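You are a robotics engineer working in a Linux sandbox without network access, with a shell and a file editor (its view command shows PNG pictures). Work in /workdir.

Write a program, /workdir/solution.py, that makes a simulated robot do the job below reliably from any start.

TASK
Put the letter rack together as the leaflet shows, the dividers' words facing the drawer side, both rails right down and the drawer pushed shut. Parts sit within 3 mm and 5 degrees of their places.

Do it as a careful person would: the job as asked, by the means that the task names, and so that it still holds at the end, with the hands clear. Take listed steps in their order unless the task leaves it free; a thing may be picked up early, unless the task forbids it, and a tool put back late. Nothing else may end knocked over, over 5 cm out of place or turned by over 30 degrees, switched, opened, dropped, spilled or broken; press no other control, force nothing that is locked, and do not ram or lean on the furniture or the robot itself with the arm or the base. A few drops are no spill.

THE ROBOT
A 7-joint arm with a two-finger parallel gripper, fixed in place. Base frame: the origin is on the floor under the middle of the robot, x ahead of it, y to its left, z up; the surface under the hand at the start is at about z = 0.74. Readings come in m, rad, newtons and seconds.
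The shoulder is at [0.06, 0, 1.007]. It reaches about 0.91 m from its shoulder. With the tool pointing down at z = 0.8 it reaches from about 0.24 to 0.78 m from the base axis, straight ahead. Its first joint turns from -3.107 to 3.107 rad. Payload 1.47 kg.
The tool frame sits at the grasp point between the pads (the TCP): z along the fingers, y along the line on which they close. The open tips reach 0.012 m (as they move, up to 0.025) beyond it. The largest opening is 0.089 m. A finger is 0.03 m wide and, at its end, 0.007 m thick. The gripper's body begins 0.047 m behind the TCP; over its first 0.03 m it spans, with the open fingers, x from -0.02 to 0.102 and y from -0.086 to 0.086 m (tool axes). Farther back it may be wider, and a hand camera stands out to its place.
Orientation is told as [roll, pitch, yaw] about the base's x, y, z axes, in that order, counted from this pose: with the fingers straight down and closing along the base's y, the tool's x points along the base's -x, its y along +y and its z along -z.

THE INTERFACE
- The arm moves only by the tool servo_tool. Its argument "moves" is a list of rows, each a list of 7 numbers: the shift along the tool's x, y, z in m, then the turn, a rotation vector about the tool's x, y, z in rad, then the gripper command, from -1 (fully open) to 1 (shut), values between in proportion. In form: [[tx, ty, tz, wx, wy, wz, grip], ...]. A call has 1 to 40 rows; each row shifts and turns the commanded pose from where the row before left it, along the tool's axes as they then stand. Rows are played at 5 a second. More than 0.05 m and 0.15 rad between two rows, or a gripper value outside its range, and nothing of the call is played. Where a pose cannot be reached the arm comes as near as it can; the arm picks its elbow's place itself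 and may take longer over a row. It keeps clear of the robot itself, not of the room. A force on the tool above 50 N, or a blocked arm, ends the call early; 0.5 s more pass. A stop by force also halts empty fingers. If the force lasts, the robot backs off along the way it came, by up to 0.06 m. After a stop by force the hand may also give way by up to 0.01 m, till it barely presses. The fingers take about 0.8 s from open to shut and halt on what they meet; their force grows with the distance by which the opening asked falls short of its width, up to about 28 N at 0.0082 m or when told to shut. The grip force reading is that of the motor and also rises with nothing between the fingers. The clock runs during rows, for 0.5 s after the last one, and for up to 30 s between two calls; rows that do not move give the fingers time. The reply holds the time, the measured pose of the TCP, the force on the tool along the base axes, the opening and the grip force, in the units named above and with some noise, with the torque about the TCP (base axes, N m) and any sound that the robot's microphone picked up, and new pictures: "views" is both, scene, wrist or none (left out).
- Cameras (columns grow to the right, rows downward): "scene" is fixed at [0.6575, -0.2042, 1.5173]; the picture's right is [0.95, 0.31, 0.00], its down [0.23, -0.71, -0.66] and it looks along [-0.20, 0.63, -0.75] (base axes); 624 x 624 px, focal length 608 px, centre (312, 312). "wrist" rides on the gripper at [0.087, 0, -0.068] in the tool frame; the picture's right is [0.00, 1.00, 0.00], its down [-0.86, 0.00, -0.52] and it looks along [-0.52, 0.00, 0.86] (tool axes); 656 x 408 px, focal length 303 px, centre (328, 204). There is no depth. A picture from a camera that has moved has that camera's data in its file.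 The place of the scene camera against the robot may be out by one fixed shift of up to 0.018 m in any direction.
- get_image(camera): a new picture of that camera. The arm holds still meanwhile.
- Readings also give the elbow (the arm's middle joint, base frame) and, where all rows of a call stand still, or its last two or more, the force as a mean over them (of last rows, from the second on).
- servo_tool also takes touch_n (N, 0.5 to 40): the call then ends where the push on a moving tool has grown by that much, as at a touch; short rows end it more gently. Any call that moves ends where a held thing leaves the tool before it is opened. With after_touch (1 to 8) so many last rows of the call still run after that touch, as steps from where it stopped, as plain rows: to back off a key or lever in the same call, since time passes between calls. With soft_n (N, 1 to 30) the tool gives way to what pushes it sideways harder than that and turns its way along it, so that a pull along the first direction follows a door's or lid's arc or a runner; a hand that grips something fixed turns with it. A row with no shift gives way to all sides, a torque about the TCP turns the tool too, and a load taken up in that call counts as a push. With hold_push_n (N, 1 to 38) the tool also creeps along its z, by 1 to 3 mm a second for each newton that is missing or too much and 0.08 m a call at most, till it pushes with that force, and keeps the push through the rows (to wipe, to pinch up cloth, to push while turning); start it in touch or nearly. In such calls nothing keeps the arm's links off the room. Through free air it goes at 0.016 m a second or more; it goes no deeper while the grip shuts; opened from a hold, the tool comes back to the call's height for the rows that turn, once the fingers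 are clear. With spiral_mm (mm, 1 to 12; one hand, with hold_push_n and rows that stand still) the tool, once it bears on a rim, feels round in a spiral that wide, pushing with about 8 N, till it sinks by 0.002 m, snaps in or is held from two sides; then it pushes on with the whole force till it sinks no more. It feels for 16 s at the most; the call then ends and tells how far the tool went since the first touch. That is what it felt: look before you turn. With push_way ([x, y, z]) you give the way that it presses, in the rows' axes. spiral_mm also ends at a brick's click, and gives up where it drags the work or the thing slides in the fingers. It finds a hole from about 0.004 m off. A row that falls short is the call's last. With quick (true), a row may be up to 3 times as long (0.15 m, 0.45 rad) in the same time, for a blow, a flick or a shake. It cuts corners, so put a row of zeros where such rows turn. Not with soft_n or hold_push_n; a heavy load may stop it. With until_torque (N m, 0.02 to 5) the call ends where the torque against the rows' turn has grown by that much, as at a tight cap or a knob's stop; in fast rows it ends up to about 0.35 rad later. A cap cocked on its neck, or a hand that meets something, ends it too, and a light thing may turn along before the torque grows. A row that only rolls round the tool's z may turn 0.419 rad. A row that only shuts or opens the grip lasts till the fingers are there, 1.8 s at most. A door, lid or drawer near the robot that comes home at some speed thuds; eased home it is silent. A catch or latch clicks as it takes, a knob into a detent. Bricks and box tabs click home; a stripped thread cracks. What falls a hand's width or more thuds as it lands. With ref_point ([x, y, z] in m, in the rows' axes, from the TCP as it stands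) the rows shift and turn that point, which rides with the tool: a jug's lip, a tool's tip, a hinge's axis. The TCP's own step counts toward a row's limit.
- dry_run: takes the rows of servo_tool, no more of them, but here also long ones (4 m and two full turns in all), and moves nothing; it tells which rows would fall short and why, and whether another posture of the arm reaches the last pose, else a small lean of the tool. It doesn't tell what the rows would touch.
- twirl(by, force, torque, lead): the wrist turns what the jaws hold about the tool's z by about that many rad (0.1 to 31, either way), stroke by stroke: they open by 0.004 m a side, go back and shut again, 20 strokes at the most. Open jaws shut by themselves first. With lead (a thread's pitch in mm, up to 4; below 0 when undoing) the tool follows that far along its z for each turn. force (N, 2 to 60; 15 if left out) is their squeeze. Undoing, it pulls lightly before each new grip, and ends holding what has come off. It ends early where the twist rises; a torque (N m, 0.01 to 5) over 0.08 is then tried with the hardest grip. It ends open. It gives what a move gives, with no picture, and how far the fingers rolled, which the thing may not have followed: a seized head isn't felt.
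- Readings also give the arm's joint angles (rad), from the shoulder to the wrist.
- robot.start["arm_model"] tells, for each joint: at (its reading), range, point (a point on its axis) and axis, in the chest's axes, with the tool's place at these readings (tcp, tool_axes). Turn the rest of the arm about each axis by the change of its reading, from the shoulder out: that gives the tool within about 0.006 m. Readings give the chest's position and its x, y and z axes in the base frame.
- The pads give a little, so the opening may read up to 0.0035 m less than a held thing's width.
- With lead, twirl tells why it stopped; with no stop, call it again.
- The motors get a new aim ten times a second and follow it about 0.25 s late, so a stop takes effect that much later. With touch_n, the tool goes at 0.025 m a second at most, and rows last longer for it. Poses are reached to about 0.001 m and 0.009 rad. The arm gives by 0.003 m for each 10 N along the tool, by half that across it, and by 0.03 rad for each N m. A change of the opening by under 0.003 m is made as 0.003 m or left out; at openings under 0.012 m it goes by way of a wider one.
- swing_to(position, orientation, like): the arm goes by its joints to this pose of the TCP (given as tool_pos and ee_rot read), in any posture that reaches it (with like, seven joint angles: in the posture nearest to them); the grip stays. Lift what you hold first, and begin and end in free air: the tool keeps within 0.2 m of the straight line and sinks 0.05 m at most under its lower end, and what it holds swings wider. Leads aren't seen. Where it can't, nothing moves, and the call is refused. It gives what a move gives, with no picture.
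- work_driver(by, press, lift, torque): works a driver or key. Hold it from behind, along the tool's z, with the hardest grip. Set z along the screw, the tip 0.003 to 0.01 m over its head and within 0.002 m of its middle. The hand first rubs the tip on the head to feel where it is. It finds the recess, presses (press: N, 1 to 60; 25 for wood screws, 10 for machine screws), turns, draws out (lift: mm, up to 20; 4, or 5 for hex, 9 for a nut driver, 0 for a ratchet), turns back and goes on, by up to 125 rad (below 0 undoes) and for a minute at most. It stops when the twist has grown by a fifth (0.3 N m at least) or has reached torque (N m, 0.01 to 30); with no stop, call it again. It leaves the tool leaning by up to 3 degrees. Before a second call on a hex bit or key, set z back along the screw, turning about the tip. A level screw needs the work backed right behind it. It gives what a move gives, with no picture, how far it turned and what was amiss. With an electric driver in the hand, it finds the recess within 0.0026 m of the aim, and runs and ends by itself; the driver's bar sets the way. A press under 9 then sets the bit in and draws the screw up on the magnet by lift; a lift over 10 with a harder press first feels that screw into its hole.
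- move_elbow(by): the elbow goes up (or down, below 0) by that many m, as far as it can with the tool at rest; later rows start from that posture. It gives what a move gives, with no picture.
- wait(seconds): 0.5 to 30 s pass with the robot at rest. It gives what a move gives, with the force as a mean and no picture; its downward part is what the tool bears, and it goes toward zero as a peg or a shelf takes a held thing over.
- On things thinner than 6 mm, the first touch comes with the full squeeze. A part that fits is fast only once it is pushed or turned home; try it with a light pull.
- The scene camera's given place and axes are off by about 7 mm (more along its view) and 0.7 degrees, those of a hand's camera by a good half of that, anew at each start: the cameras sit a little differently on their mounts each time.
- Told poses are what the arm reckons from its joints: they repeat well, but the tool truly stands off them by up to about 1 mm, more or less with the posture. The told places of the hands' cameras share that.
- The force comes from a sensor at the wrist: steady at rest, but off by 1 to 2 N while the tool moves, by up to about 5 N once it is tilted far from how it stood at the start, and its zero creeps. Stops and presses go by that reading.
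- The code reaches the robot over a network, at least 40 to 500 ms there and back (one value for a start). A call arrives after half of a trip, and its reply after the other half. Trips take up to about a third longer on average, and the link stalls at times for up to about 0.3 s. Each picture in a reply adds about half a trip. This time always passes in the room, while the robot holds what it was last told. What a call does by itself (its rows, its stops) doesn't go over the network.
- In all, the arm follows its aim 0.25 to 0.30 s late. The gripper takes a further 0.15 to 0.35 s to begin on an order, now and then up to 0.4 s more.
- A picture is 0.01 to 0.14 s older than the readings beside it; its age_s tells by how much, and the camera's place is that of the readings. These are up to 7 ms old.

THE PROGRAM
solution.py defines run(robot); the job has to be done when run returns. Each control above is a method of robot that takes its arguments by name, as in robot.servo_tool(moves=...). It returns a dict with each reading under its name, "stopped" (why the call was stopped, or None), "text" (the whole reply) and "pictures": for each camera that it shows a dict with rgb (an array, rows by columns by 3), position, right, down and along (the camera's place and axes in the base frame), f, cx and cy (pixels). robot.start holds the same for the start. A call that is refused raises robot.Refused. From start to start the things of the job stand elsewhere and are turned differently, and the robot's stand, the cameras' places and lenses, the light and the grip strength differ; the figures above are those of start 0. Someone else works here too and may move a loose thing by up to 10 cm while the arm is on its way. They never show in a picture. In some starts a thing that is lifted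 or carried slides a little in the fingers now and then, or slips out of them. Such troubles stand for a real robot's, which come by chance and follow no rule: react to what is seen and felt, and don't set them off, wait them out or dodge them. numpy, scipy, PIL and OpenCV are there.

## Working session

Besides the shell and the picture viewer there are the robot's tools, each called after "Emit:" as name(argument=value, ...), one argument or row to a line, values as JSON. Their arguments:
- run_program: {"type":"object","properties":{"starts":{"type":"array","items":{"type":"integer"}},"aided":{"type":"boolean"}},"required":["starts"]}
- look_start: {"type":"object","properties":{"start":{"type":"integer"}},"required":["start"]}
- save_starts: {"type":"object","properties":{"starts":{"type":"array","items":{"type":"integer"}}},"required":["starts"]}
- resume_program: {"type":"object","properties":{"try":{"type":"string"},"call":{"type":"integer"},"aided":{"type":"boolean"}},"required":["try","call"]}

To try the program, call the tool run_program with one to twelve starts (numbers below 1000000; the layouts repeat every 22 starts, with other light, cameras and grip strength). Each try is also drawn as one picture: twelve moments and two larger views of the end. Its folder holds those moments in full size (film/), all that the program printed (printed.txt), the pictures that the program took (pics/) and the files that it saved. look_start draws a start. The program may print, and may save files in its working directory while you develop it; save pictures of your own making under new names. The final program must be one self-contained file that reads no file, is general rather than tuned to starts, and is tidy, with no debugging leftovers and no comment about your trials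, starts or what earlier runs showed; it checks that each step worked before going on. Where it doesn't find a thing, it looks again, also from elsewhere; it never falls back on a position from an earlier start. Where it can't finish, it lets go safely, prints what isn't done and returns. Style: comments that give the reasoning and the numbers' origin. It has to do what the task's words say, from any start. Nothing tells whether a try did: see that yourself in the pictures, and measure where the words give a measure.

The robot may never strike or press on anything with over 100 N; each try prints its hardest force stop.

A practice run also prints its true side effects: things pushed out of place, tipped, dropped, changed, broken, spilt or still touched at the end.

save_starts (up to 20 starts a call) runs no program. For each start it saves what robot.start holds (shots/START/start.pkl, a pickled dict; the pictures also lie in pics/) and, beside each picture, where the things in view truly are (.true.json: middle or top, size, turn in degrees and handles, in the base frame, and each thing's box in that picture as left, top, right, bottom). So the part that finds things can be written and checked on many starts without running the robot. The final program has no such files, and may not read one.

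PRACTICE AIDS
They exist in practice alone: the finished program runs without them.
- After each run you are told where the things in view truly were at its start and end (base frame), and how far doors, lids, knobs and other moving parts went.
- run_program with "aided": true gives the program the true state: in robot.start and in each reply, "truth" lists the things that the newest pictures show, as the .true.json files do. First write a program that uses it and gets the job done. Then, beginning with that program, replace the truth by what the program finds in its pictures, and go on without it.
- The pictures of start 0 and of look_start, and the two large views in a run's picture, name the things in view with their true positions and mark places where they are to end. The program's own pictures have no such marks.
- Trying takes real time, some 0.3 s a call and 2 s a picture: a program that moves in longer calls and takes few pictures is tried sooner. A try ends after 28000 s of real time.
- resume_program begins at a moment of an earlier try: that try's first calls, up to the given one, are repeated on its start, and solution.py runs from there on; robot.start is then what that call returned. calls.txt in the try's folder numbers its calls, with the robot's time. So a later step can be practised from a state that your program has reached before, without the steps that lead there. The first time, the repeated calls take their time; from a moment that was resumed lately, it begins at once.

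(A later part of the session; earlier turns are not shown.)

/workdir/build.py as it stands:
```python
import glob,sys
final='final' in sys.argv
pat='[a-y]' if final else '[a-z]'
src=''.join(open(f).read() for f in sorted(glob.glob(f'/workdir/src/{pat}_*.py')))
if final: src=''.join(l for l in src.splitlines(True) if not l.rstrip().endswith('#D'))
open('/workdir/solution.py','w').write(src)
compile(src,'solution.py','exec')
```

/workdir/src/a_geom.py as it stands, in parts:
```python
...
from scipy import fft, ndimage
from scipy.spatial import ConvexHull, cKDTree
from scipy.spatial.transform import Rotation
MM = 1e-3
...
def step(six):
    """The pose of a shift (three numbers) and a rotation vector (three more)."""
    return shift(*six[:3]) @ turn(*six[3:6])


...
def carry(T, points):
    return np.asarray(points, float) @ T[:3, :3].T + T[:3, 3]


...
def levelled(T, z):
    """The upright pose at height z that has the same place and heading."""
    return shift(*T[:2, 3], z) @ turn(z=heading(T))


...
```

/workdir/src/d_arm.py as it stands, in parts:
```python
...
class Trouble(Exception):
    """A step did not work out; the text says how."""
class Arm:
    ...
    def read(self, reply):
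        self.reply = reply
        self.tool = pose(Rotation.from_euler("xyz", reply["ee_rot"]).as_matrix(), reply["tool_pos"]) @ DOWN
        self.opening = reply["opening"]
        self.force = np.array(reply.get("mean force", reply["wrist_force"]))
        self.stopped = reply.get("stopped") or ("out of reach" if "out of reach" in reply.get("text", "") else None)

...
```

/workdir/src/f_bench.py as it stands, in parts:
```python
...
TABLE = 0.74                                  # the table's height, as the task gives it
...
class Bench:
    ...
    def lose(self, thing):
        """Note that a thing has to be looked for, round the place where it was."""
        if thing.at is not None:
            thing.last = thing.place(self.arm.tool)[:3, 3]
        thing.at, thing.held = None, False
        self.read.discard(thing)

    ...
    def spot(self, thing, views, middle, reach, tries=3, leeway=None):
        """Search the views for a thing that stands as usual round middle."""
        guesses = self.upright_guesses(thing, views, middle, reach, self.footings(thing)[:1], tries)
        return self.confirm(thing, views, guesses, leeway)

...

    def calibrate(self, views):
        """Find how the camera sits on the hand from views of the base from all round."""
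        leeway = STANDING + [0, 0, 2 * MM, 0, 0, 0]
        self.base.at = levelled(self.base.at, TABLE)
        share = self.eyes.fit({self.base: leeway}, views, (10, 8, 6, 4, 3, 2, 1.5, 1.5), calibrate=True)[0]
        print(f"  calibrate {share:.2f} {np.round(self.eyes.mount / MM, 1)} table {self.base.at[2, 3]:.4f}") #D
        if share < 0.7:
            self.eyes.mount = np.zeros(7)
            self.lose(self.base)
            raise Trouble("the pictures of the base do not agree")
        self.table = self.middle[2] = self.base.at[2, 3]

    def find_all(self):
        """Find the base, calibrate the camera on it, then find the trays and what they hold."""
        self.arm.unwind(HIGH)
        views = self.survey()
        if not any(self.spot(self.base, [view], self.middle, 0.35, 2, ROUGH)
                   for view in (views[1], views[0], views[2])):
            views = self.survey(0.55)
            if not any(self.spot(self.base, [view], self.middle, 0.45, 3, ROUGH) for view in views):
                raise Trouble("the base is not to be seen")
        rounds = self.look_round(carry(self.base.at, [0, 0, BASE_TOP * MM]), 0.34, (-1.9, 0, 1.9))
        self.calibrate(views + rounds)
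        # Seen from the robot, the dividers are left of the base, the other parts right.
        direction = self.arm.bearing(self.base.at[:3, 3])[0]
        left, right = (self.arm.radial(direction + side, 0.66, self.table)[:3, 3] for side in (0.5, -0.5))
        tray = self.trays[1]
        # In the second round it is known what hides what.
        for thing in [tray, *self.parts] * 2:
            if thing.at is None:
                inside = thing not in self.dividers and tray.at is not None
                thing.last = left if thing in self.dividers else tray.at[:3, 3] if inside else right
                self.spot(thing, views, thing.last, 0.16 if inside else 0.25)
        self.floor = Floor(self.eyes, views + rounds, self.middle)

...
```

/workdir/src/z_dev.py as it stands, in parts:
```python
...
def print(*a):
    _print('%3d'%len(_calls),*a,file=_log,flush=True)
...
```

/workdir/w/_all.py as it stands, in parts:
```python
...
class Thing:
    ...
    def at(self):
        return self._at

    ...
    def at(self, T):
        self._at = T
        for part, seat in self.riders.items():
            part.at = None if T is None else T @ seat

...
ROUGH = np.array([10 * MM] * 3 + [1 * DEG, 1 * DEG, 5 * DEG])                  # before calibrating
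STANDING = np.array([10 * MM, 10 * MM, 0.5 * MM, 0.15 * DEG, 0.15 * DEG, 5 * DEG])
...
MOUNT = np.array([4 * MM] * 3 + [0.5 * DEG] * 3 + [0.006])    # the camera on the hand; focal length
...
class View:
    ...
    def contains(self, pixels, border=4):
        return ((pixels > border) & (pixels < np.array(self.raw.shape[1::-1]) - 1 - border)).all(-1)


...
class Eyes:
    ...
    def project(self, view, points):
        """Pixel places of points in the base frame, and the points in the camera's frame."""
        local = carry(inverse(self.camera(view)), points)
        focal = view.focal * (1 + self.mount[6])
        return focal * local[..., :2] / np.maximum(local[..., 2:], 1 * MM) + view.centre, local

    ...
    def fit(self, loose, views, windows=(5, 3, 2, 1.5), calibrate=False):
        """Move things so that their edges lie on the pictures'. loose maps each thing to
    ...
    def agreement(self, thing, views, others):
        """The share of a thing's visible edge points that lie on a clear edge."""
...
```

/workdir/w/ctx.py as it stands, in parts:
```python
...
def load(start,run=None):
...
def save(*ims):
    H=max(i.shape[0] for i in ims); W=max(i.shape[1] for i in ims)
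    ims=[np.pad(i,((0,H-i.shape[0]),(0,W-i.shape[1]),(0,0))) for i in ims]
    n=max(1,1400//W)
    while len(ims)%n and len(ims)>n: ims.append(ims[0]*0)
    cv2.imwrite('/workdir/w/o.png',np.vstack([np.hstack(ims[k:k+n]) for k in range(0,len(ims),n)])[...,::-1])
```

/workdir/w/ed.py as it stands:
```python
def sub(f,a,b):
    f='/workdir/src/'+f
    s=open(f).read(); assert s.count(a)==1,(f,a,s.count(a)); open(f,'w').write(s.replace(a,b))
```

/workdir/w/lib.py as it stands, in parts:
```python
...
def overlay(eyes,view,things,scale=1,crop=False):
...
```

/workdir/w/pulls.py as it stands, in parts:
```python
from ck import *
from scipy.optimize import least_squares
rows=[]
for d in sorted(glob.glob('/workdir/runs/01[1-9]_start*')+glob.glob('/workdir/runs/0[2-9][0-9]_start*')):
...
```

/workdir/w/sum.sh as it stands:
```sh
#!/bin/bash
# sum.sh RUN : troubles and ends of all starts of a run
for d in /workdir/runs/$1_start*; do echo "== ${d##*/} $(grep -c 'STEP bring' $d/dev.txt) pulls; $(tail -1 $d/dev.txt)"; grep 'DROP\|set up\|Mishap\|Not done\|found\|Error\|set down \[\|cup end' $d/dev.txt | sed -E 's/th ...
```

```bash
cd /workdir && w/sum.sh 038; head -60 runs/038_start113/dev.txt | cut -c1-170; ls runs/038_start113
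```

```text
== 038_start112 5 pulls; 333 real 911 cpu 64 sim 828 FINISHED
307 cup end 1 facing 0.90 rim 0.85
307 cup end 1 facing 1.00 rim 0.94
== 038_start113 0 pulls; 169 real 250 cpu 12 sim 323 unfinished
 19 Mishap: the pictures of the base do not agree
 40 Mishap: the pictures of the base do not agree
...
169 Not done: not seen in place: blue divider, green divider, yellow divider, red divider, first rail, second rail, draw
== 038_start114 0 pulls; 319 real 916 cpu 64 sim 850 FINISHED
167 Mishap: stopped (stopped in row 10: the held thing left the tool; 
178 found first rail  6.37 0.08
297 cup end 1 facing 0.90 rim 0.73
297 cup end 1 facing 0.96 rim 0.90
== 038_start115 1 pulls; 367 real 940 cpu 62 sim 862 FINISHED
105 Mishap: the green divider does not find its way in
112 set down [-2.00 -0.61 7.35 -0.17 0.03 -0.03] [-0.01 -0.15 0.91]
218 Mishap: stopped (stopped in row 2: the held thing left the tool; 
231 found first rail  6.33 0.51
344 cup end 1 facing 0.89 rim 0.80
344 cup end 1 facing 0.96 rim 1.09
== 038_start116 1 pulls; 288 real 722 cpu 53 sim 674 FINISHED
261 cup end 1 facing 0.91 rim 0.81
261 cup end 1 facing 0.98 rim 1.05
== 038_start117 2 pulls; 388 real 1031 cpu 68 sim 966 FINISHED
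 73 Mishap: the blue divider does not find its way in
 77 Mishap: stopped (stopped in row 12: the held thing left the tool; 
 88 found blue divider  0.22 0.07
 99 set up: stage 0 width 6 [-28. 0. 136.67] [ 0.10 0.47 0.87 -0.00 0.00 -0.08]
115 set down [-0.43 -0.27 0.55 0.11 -0.04 -0.08] [0.16 0.15 0.94]
365 cup end 1 facing 0.90 rim 0.73
365 cup end 1 facing 1.00 rim 0.73
== 038_start118 1 pulls; 331 real 860 cpu 64 sim 823 FINISHED
272 Mishap: the pen cup is not where it was
286 found pen cup  5.44 0.68
286 cup end 1 facing 0.85 rim 0.83
286 cup end 1 facing 0.98 rim 1.03
286 cup end 1 facing 0.83 rim 0.65
305 cup end 1 facing 0.84 rim 0.79
305 cup end 1 facing 0.88 rim 0.95
== 038_start119 1 pulls; 280 real 700 cpu 49 sim 667 FINISHED
256 cup end 1 facing 0.89 rim 0.90
256 cup end 1 facing 0.96 rim 0.95
== 038_start120 2 pulls; 356 real 1032 cpu 56 sim 928 FINISHED
 69 Mishap: the blue divider does not find its way in
 76 set down [-0.20 -0.32 10.40 -0.11 -0.02 0.03] [ 0.01 -0.08 0.84]
320 cup end 1 facing 0.90 rim 0.70
320 cup end 1 facing 1.00 rim 0.79
326 Mishap: the pen cup has slid in the fingers
333 set down [ 1.27 -0.01 10.53 -0.12 -0.12 -0.05] [0.12 0.03 0.89]
== 038_start121 5 pulls; 437 real 1096 cpu 80 sim 1054 FINISHED
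 25 Mishap: the fingers did not find the base's recess
 38 found base  -0.06 0.04
314 Mishap: stopped (stopped in row 30: the held thing left the tool; 
327 found drawer  0.51 0.71
351 Mishap: stopped (stopped in row 8: the held thing left the tool; 
364 found drawer  0.09 0.66
415 cup end 1 facing 0.88 rim 0.89
415 cup end 1 facing 0.96 rim 1.12
== 038_start122 3 pulls; 330 real 904 cpu 58 sim 824 FINISHED
306 cup end 1 facing 0.90 rim 0.81
306 cup end 1 facing 0.96 rim 1.06
== 038_start123 5 pulls; 336 real 875 cpu 56 sim 806 FINISHED
313 cup end 1 facing 0.88 rim 0.86
313 cup end 1 facing 0.95 rim 1.09
  0 STEP find_all t 0.0
 10   confirm base: [0.61 0.32] 0.62 0.98
 19   calibrate 0.61 [  3.    0.1  -5.1   0.4 -11.6  16.1  -4.7] table 0.7389
 19   LOSE base  [531.095 357.027  -1.146]
 19 Mishap: the pictures of the base do not agree
 21 STEP find_all t 39.9
 31   confirm base: [0.61 0.32] 0.62 0.98
 40   calibrate 0.66 [ 1.1 -1.1 -5.5 -2.5 -8.9 13.9 -7.5] table 0.7404
 40   LOSE base  [530.502 357.689   0.359]
 40 Mishap: the pictures of the base do not agree
 42 STEP find_all t 79.8
 52   confirm base: [0.59 0.31] 0.60 0.98
 61   calibrate 0.61 [  3.3   0.4  -5.5   0.1 -10.7  17.3  -5.5] table 0.7394
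 61   LOSE base  [531.13  356.4    -0.557]
 61 Mishap: the pictures of the base do not agree
 63 STEP find_all t 119.8
 73   confirm base: [0.61 0.32] 0.62 0.98
 82   calibrate 0.63 [  3.2   0.2  -5.   -1.7 -10.   16.2  -5.6] table 0.7390
 82   LOSE base  [530.726 355.964  -0.999]
 82 Mishap: the pictures of the base do not agree
 84 STEP find_all t 160.1
 94   confirm base: [0.6  0.36] 0.61 0.98
103   calibrate 0.63 [  2.5   0.2  -4.9   0.4 -10.4  16.8  -6.2] table 0.7391
103   LOSE base  [530.998 356.906  -0.874]
103 Mishap: the pictures of the base do not agree
105 STEP find_all t 201.4
115   confirm base: [0.6  0.31] 0.61 0.98
124   calibrate 0.65 [ 2.2 -0.6 -5.4 -1.3 -8.9 17.4 -5.1] table 0.7389
124   LOSE base  [531.469 356.818  -1.145]
124 Mishap: the pictures of the base do not agree
126 STEP find_all t 241.2
136   confirm base: [0.6  0.31] 0.61 0.98
145   calibrate 0.64 [ 2.  -0.8 -5.1 -1.3 -8.6 15.6 -5.5] table 0.7388
145   LOSE base  [531.244 357.116  -1.203]
145 Mishap: the pictures of the base do not agree
147 STEP find_all t 281.0
157   confirm base: [0.6  0.32] 0.61 0.98
166   calibrate 0.66 [  3.2  -0.2  -5.4  -2.2 -10.9  15.4  -5.3] table 0.7393
166   LOSE base  [530.757 356.324  -0.732]
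166 Mishap: the pictures of the base do not agree
169 Not done: not seen in place: blue divider, green divider, yellow divider, red divider, first rail, second rail, drawer, pen cup
169 real 250 cpu 12 sim 323 unfinished
calls.txt
check_0.0_2760.pkl
check_119.8_4851.pkl
check_160.1_4845.pkl
check_201.4_4847.pkl
check_241.2_5549.pkl
check_281.0_4841.pkl
check_39.9_5548.pkl
check_79.8_5552.pkl
dev.txt
film
film.png
log.pkl
pics
printed.txt
solution.py
```

```bash
cd /workdir/w && grep -h calibrate /workdir/runs/0{20,21,28,38}_*/dev.txt | awk '$1<30' | cut -c1-90 | sort -k3 -n | head -14; cat > t46.py <<'E'
from ctx import *
L,J,view,state=load(113,'038')
f=state(19,0,'after'); print(f['views'],f['q'])
views=[view(c) for c in f['views']]
ims=[]
for v in views:
    print(v.call,J.eyes.agreement(J.base,[v],[J.base]))
    ims.append(overlay(J.eyes,v,[J.base],3,True))
save(*ims)
E
python t46.py
```

```text
 19   calibrate 0.61 [  3.    0.1  -5.1   0.4 -11.6  16.1  -4.7] table 0.7389
 19   calibrate 0.87 [ 2.1 -0.9  3.7  1.4  3.6 -0.7  3.6] table 0.7383
 13   calibrate 0.90 [-0.9 -1.7  0.1  2.4 -1.6 -4.7  2.3] table 0.7388
 13   calibrate 0.91 [ 1.  -3.2  3.1 -4.1  4.2  6.1  2.8] table 0.7390
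 19   calibrate 0.91 [-4.7 -1.4 -1.4 -4.4  5.6  5.8 -1.4] table 0.7392
 13   calibrate 0.92 [ 1.4 -3.5 -5.6 -2.1  3.3 -4.4 -4.3] table 0.7388
 13   calibrate 0.92 [ 1.9  1.7  0.5 -1.8  3.4 -0.5  2.1] table 0.7390
 13   calibrate 0.92 [-1.4 -0.4  9.7 -1.9  3.7 -4.7  4.3] table 0.7398
 13   calibrate 0.92 [-3.   1.  -3.1 -5.6 -1.5  1.9 -2.9] table 0.7390
 19   calibrate 0.92 [ 2.   0.9 -2.5 10.4 -2.9  2.7 -3.7] table 0.7396
 13   calibrate 0.93 [ -2.9  -1.3  -5.4 -10.5  -2.7  -5.8  -2.3] table 0.7388
 13   calibrate 0.93 [ 1.8 -4.4  0.2  0.1  2.1 -0.7  0.5] table 0.7398
 13   calibrate 0.93 [ 3.3  2.1 -7.8 -0.7  6.  -6.3 -4.5] table 0.7393
 13   calibrate 0.93 [-1.   0.6 -1.4  1.5  2.9  1.4 -2.6] table 0.7403
[4, 7, 10, 13, 16, 19] [np.float64(0.6117227015769117)]
4 0.39823008849557523
7 0.8213058419243986
10 0.2169811320754717
13 0.3011527377521614
16 0.924865831842576
19 0.1125
```

View /workdir/w/o.png

```text
read_image /workdir/w/o.png failed: ret.returncode=1, ret.stderr=b'convert: the picture is 791x4170 pixels; each side may be at most 4096\n'
```

```bash
cd /workdir/w && sed -i 's/ims.append(overlay(J.eyes,v,\[J.base\],3,True))/ims.append(overlay(J.eyes,v,[J.base],2,True))/' t46.py && python t46.py >/dev/null
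```

```text
(no output)
```

View /workdir/w/o.png

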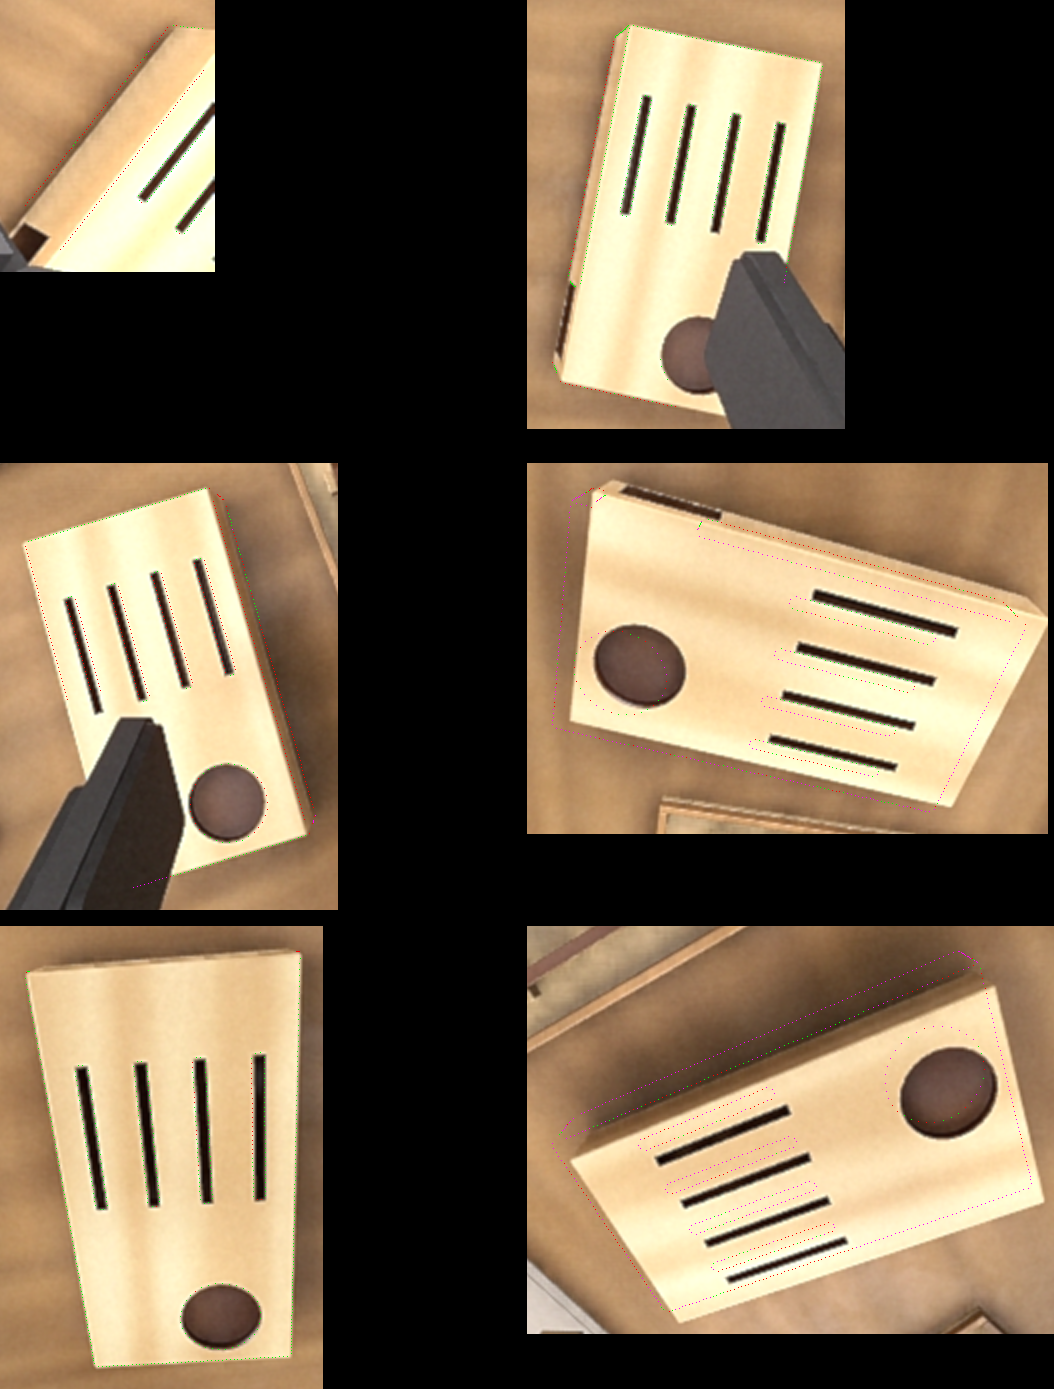

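```bash
cd /workdir/w && python - <<'E'
from ed import sub
sub('a_geom.py','from scipy.spatial import ConvexHull','from scipy.optimize import least_squares\nfrom scipy.spatial import ConvexHull')
s=open('/workdir/src/f_bench.py').read()
a=s.index('    def calibrate(self, views):'); b=s.index('    def find_all(self):')
s=s[:a]+'''    def calibrate(self, views):
        """Find how the camera sits on the hand from views of the base from all round."""
        base, eyes = self.base, self.eyes
        rough, leeway = levelled(base.at, TABLE), STANDING + [0, 0, 2 * MM, 0, 0, 0]

        def corners(view):
            return eyes.project(view, carry(base.at, base.shape.bounds.corners))[0]

        # The views may differ by more than an edge fit can bridge, so each is first searched by itself.
        sightings = [(view, corners(view)) for view in views if self.spot(base, [view], rough[:3, 3], 0.05, 2, ROUGH)]

        def misses(numbers):
            eyes.mount, base.at = numbers[:7] * MOUNT, rough @ step(numbers[7:] * leeway)
            apart = [(corners(view) - pixels)[view.contains(pixels)].ravel() for view, pixels in sightings]
            return np.concatenate([numbers, *apart])

        misses(least_squares(misses, np.zeros(13), loss="soft_l1").x)
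        print(f"  seed {len(sightings)} {np.round(eyes.mount / MM, 1)}") #D
        base.at = levelled(base.at, TABLE)
        share = eyes.fit({base: leeway}, views, (6, 4, 3, 2, 1.5, 1.5), calibrate=True)[0]
        print(f"  calibrate {share:.2f} {np.round(self.eyes.mount / MM, 1)} table {self.base.at[2, 3]:.4f}") #D
        if share < 0.7:
            eyes.mount = np.zeros(7)
            self.lose(base)
            raise Trouble("the pictures of the base do not agree")
        self.table = self.middle[2] = base.at[2, 3]

'''+s[b:]
open('/workdir/src/f_bench.py','w').write(s)
E
cat > t47.py <<'E'
from ctx import *
import lib,time
for d in sorted(glob.glob('/workdir/runs/038_*')+glob.glob('/workdir/runs/028_*'),key=lambda d:'113' not in d):
    run,st=d.split('/')[-1].split('_start')
    L,J,view,state=load(st,run)
    f=[f for f in L['fits'] if f['args'][1].get('calibrate')][0]
    views=[view(c) for c in f['views']]
    J.base.at=f['before']['base'][0]; out=[]; lib.print=lambda *a:out.append(a[0]); t0=time.time()
    try: J.calibrate(views)
    except Trouble as e: print('FAIL')
    print(st,out[-2],out[-1],'| old %.2f'%f['q'][0],(f['mount']/MM).round(1),'%.1fs'%(time.time()-t0))
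E
python t47.py
```

```text
113   seed 5 [-5.1 -2.2 -7.8 -1.4 -8.8  5.4 -0. ]   calibrate 0.93 [-4.9 -3.  -6.4 -2.6 -9.8  6.2 -4. ] table 0.7392 | old 0.61 [  3.    0.1  -5.1   0.4 -11.6  16.1  -4.7] 1.0s
116   seed 6 [6.  1.1 2.7 0.  5.9 2.5 4.6]   calibrate 0.93 [ 5.7  0.5  3.7 -1.1  6.7  2.1  0.8] table 0.7395 | old 0.93 [ 5.7  0.5  3.7 -1.1  6.7  2.1  0.8] 1.1s
118   seed 6 [-1.3  0.6 -5.8  2.8  2.6 15.1  0.4]   calibrate 0.96 [-0.5  0.6 -5.5  2.8  0.9 14.6 -1.9] table 0.7398 | old 0.96 [-0.5  0.7 -5.5  2.8  0.9 14.6 -1.9] 1.2s
117   seed 5 [-1.   1.4 -5.1 -1.8  2.5  3.9 -1. ]   calibrate 0.97 [-0.5  1.4 -4.2 -1.   0.8  4.2 -2.5] table 0.7393 | old 0.97 [-0.5  1.4 -4.2 -1.   0.8  4.2 -2.5] 1.1s
121   seed 4 [-1.8  0.6  9.1 -1.9  1.8  0.5  1.6]   calibrate 0.93 [-2.5 -0.5  8.2 -3.6  3.3  1.8  6.6] table 0.7380 | old 0.93 [-2.4 -0.5  8.2 -3.6  3.3  1.8  6.6] 1.1s
122   seed 6 [ 0.9  1.9 -2.6 -3.7 -1.5  6.9  1.6]   calibrate 0.96 [ 0.8  1.1 -2.  -5.1 -1.2  6.   0.2] table 0.7402 | old 0.96 [ 0.8  1.  -2.  -5.2 -1.2  6.   0.2] 1.2s
123   seed 6 [-4.4 -0.8 -2.  -3.3  5.   5.3  0.6]   calibrate 0.91 [-4.7 -1.5 -1.4 -4.4  5.6  5.7 -1.4] table 0.7392 | old 0.91 [-4.7 -1.4 -1.4 -4.4  5.6  5.8 -1.4] 1.3s
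114   seed 5 [ 3.3 -1.7 -4.2 -0.2 -3.5  9.6 -0. ]   calibrate 0.94 [ 4.4 -2.  -3.1 -0.2 -6.5  9.5 -3. ] table 0.7393 | old 0.95 [ 4.4 -2.  -3.1 -0.2 -6.5  9.5 -3. ] 1.1s
120   seed 6 [-0.4  4.9 -3.4  0.5 -5.9 -0.3  3. ]   calibrate 0.97 [-0.7  4.2 -2.4 -0.9 -5.4 -0.  -0.2] table 0.7385 | old 0.97 [-0.7  4.2 -2.4 -0.9 -5.4 -0.  -0.2] 1.1s
119   seed 6 [ 2.4  0.7 -3.5  9.5 -3.6  2.   0.9]   calibrate 0.91 [ 2.   0.9 -2.6 10.4 -2.9  2.7 -3.7] table 0.7396 | old 0.92 [ 2.   0.9 -2.5 10.4 -2.9  2.7 -3.7] 1.1s
112   seed 6 [ 2.2 -0.5  3.7  2.2  3.4 -1.   5. ]   calibrate 0.87 [ 2.1 -0.9  3.7  1.4  3.6 -0.7  3.6] table 0.7383 | old 0.87 [ 2.1 -0.9  3.7  1.4  3.6 -0.7  3.6] 1.1s
115   seed 6 [ 1.1 -1.3 -9.7  2.8  3.2 -0.2  1.9]   calibrate 0.98 [ 1.1 -1.4 -7.9  3.6  3.1 -0.2 -3.1] table 0.7389 | old 0.98 [ 1.1 -1.4 -7.9  3.6  3.1 -0.2 -3.1] 1.1s
110   seed 6 [ 6.7  1.1 -4.2  0.6  2.2  1.2  0.6]   calibrate 0.97 [ 6.1  0.8 -3.5  0.1  3.5  2.  -2.4] table 0.7404 | old 0.97 [ 6.1  0.8 -3.5  0.1  3.5  2.  -2.4] 1.1s
107   seed 5 [-0.8  0.1 -1.7  0.3  2.5  0.4  0.1]   calibrate 0.93 [-1.   0.6 -1.5  1.5  2.9  1.4 -2.5] table 0.7403 | old 0.93 [-1.   0.6 -1.4  1.5  2.9  1.4 -2.6] 1.3s
109   seed 6 [ 1.6 -1.  -2.3 -2.  -4.7  3.3  1.5]   calibrate 0.95 [ 1.2 -1.4 -1.5 -3.6 -3.7  3.9 -2.9] table 0.7388 | old 0.95 [ 1.2 -1.4 -1.5 -3.6 -3.8  3.9 -3. ] 1.2s
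105   seed 6 [ 2.1  1.8  0.6 -1.3  2.8 -0.4  3.2]   calibrate 0.92 [ 2.   1.7  0.5 -1.7  3.4 -0.5  2.1] table 0.7390 | old 0.92 [ 1.9  1.7  0.5 -1.8  3.4 -0.5  2.1] 1.2s
100   seed 5 [ 2.7 -1.  -0.  -1.7  2.4 -5.3  1. ]   calibrate 0.95 [ 4.2 -2.2  1.  -3.4 -1.3 -7.1 -0.2] table 0.7396 | old 0.95 [ 4.1 -2.2  1.  -3.4 -1.3 -7.1 -0.2] 1.1s
111   seed 6 [ 3.3  2.6 -9.5 -0.2  6.1 -6.1  0.2]   calibrate 0.93 [ 3.4  2.1 -7.8 -0.7  6.  -6.3 -4.5] table 0.7393 | old 0.93 [ 3.3  2.1 -7.8 -0.7  6.  -6.3 -4.5] 1.0s
108   seed 6 [ 1.3  0.5  1.6 -2.3  0.6 -0.9  2.7]   calibrate 0.97 [ 1.5 -1.3  2.4 -6.3 -0.  -0.6  0.7] table 0.7390 | old 0.97 [ 1.5 -1.3  2.4 -6.3 -0.  -0.6  0.7] 1.2s
102   seed 6 [ 3.4  2.9 -3.9 -1.4 -0.3 -2.6  1.5]   calibrate 0.94 [ 3.1  2.3 -3.4 -2.7  0.2 -2.3 -0.5] table 0.7400 | old 0.94 [ 3.1  2.3 -3.4 -2.7  0.2 -2.3 -0.5] 1.2s
104   seed 6 [-2.1  1.   4.6 -0.9  1.2  4.4  5.3]   calibrate 0.97 [-2.  -0.   5.6 -2.9  1.1  4.5  3.1] table 0.7384 | old 0.97 [-2.  -0.   5.6 -2.9  1.2  4.5  3.1] 1.3s
106   seed 6 [-3.   0.5 -2.8  4.3  2.7  4.   1.3]   calibrate 0.96 [-2.9  0.  -1.7  3.6  2.4  3.9 -2.7] table 0.7395 | old 0.97 [-2.9 -0.  -1.7  3.5  2.4  3.9 -2.7] 1.2s
103   seed 6 [-2.2 -0.5 -6.4 -8.7 -4.1 -6.1  2.4]   calibrate 0.93 [ -2.9  -1.3  -5.4 -10.5  -2.7  -5.8  -2.3] table 0.7388 | old 0.93 [ -2.9  -1.3  -5.4 -10.5  -2.7  -5.8  -2.3] 1.3s
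101   seed 6 [-7.   2.2 -5.5  5.3  1.   0.7  3.2]   calibrate 0.94 [-6.8  1.2 -4.6  3.3  0.3  0.3  0.5] table 0.7380 | old 0.94 [-6.8  1.2 -4.6  3.3  0.3  0.3  0.5] 1.2s
```

```bash
cd /workdir && python build.py && ls runs/038_start112 runs/038_start112/film | grep -v check_ | head -40; cat runs/038_start112/printed.txt | head; ls runs/038_start112/pics | head -5
```

```text
runs/038_start112:
calls.txt
dev.txt
film
film.png
log.pkl
pics
printed.txt
solution.py

runs/038_start112/film:
00_0s.png
01_26s.png
02_64s.png
03_97s.png
04_142s.png
05_184s.png
06_263s.png
07_327s.png
08_426s.png
09_528s.png
10_674s.png
11_828s.png
000_scene.json
000_scene.png
000_wrist.json
000_wrist.png
005_wrist.json
```

View /workdir/runs/038_start117/film.png

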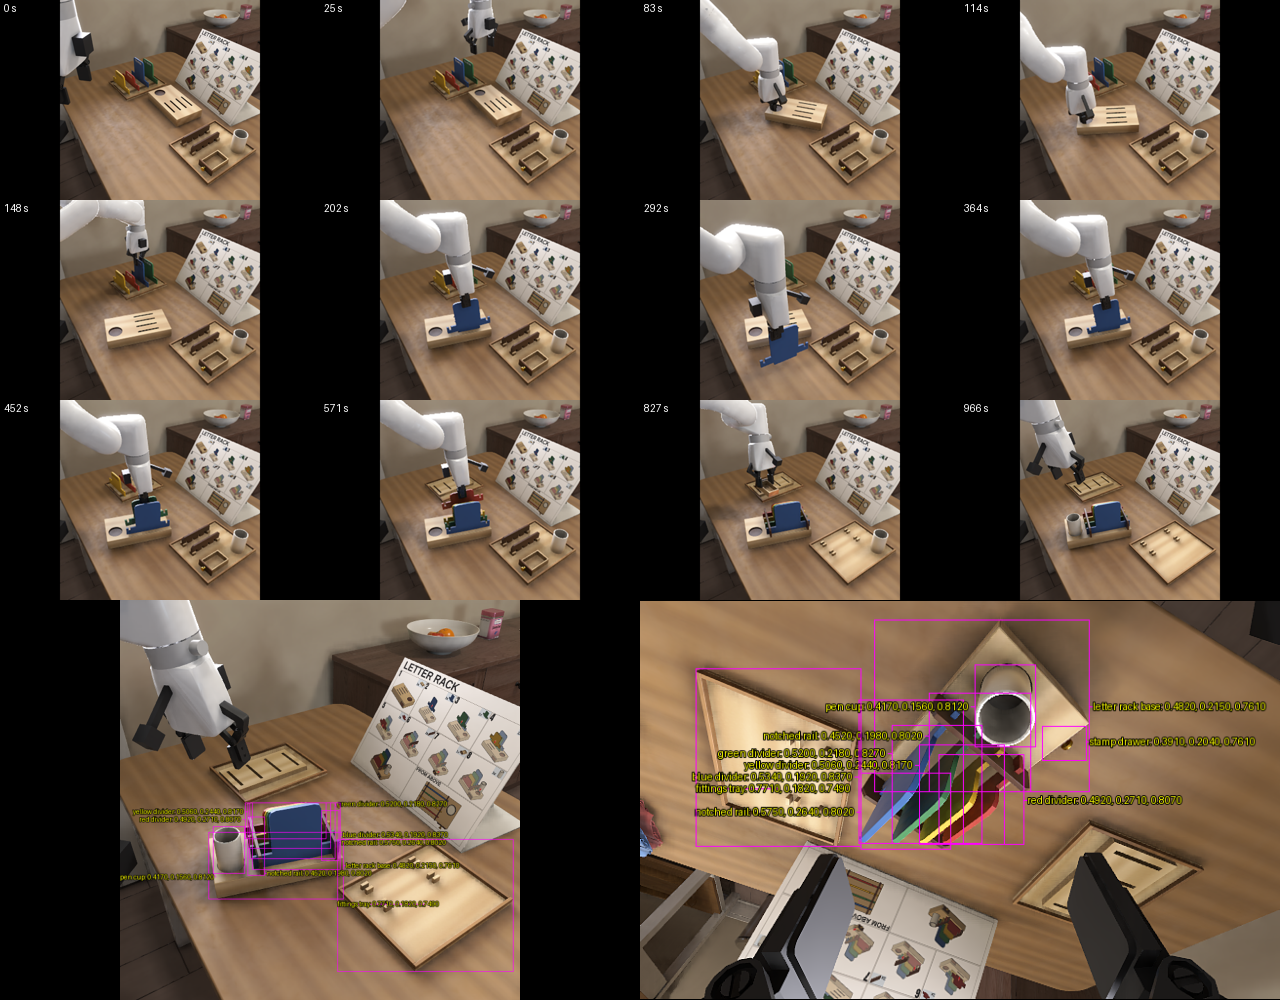

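Emit:
look_start(
  start=119,
)

```text
t: 0.0
tool_pos: [0.4087, 0.23, 1.0554]
ee_rot: [0.0, 0.0, -0.002]
wrist_force: [0.0, 0.0, 0.0]
wrist_torque: [0.0, 0.0, 0.0]
opening: 0.0888
finger_force: 0.1
joint angles: [0.869, -0.216, -0.257, 2.009, -0.056, 1.344, -2.508]
elbow: [0.061, -0.019, 1.3041]
chest position: [0.0, -0.0002, 1.0071]
chest axes: [[1.0, -0.0004, 0.0], [0.0004, 1.0, 0.0], [0.0, 0.0, 1.0]]
pictures: runs/039_start119/pics/000_scene.png, runs/039_start119/pics/000_wrist.png
```

```bash
cd /workdir/w && cat > t48.py <<'E'
import glob,cv2,numpy as np,json
ims=[]
for d in sorted(glob.glob('/workdir/runs/038_*')):
    ims.append(cv2.imread(d+'/film/00_0s.png'))
print(ims[0].shape)
H,W=ims[0].shape[:2]
out=np.vstack([np.hstack([cv2.resize(i[int(.08*H):int(.75*H),int(.4*W):],None,fx=1.1,fy=1.1) for i in ims[k:k+4]]) for k in (0,4,8)])
cv2.imwrite('o.png',out); print(out.shape)
E
python t48.py
```

```text
(400, 640, 3)
(885, 1688, 3)
```

View /workdir/w/o.png

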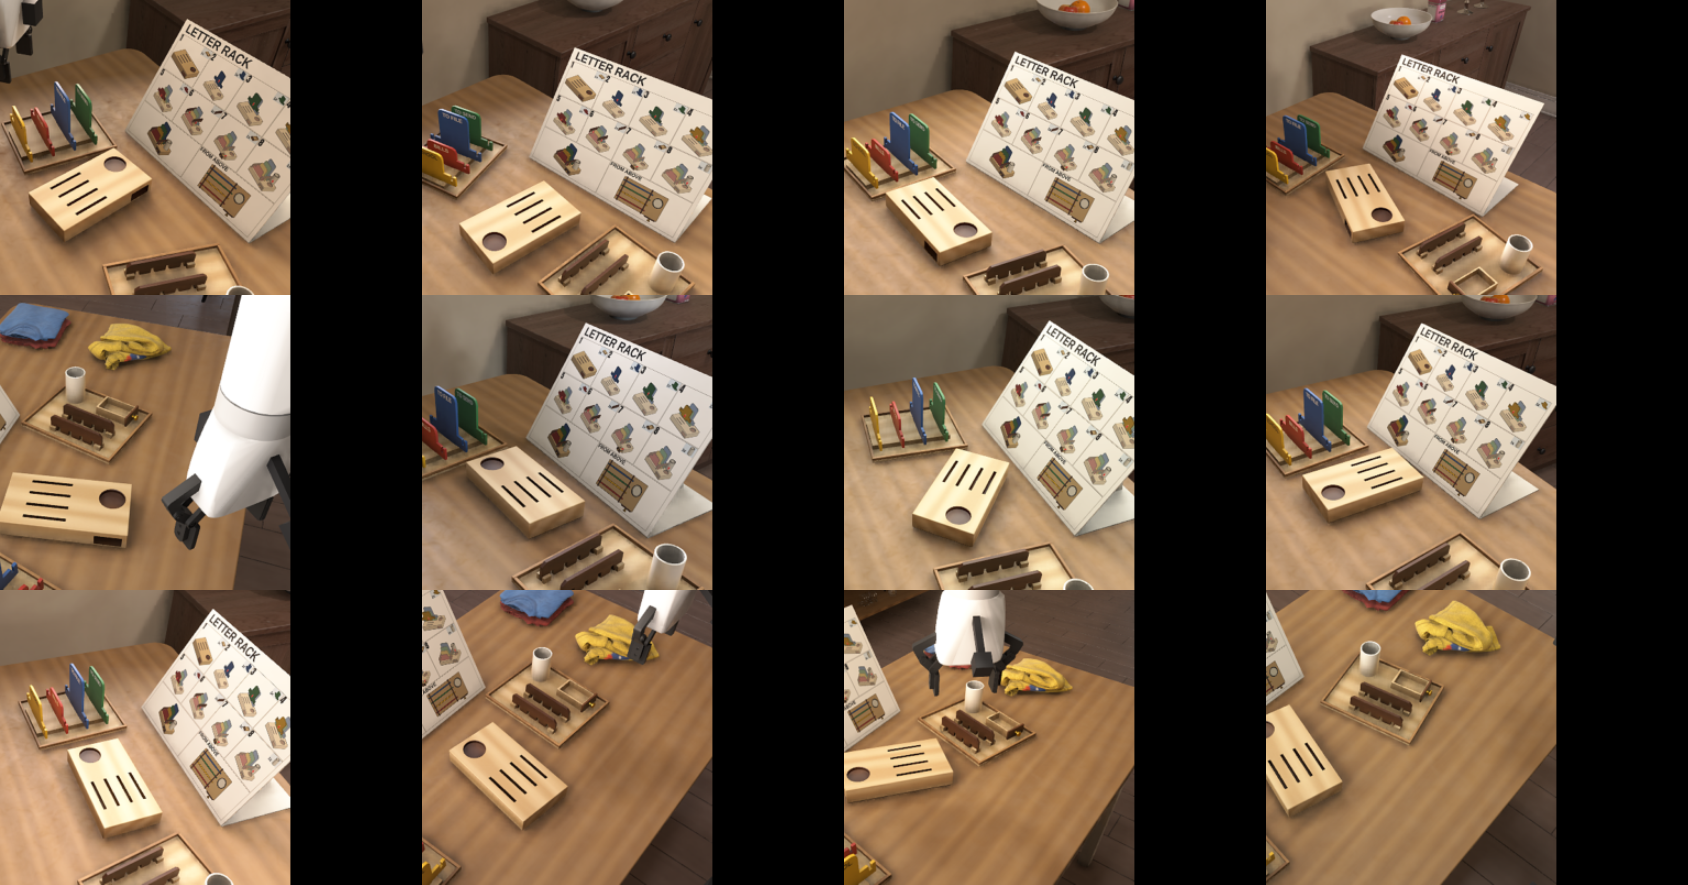

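```bash
cd /workdir/w && ls *.png | head -40; cat > t49.py <<'E'
from ctx import *
# rectify the leaflet from the survey pictures
best=None
ims=[]
for st in (123,119):
    L,J,view,state=load(st,'038')
    for c in (7,):
        ims.append(cv2.resize(view(c).raw.astype(np.uint8)[:260,100:560],None,fx=3,fy=3,interpolation=cv2.INTER_CUBIC))
save(*ims)
E
python t49.py
```

```text
a.png
b.png
c.png
m0.png
m12.png
m18.png
m6.png
o.png
o1.png
o2.png
```

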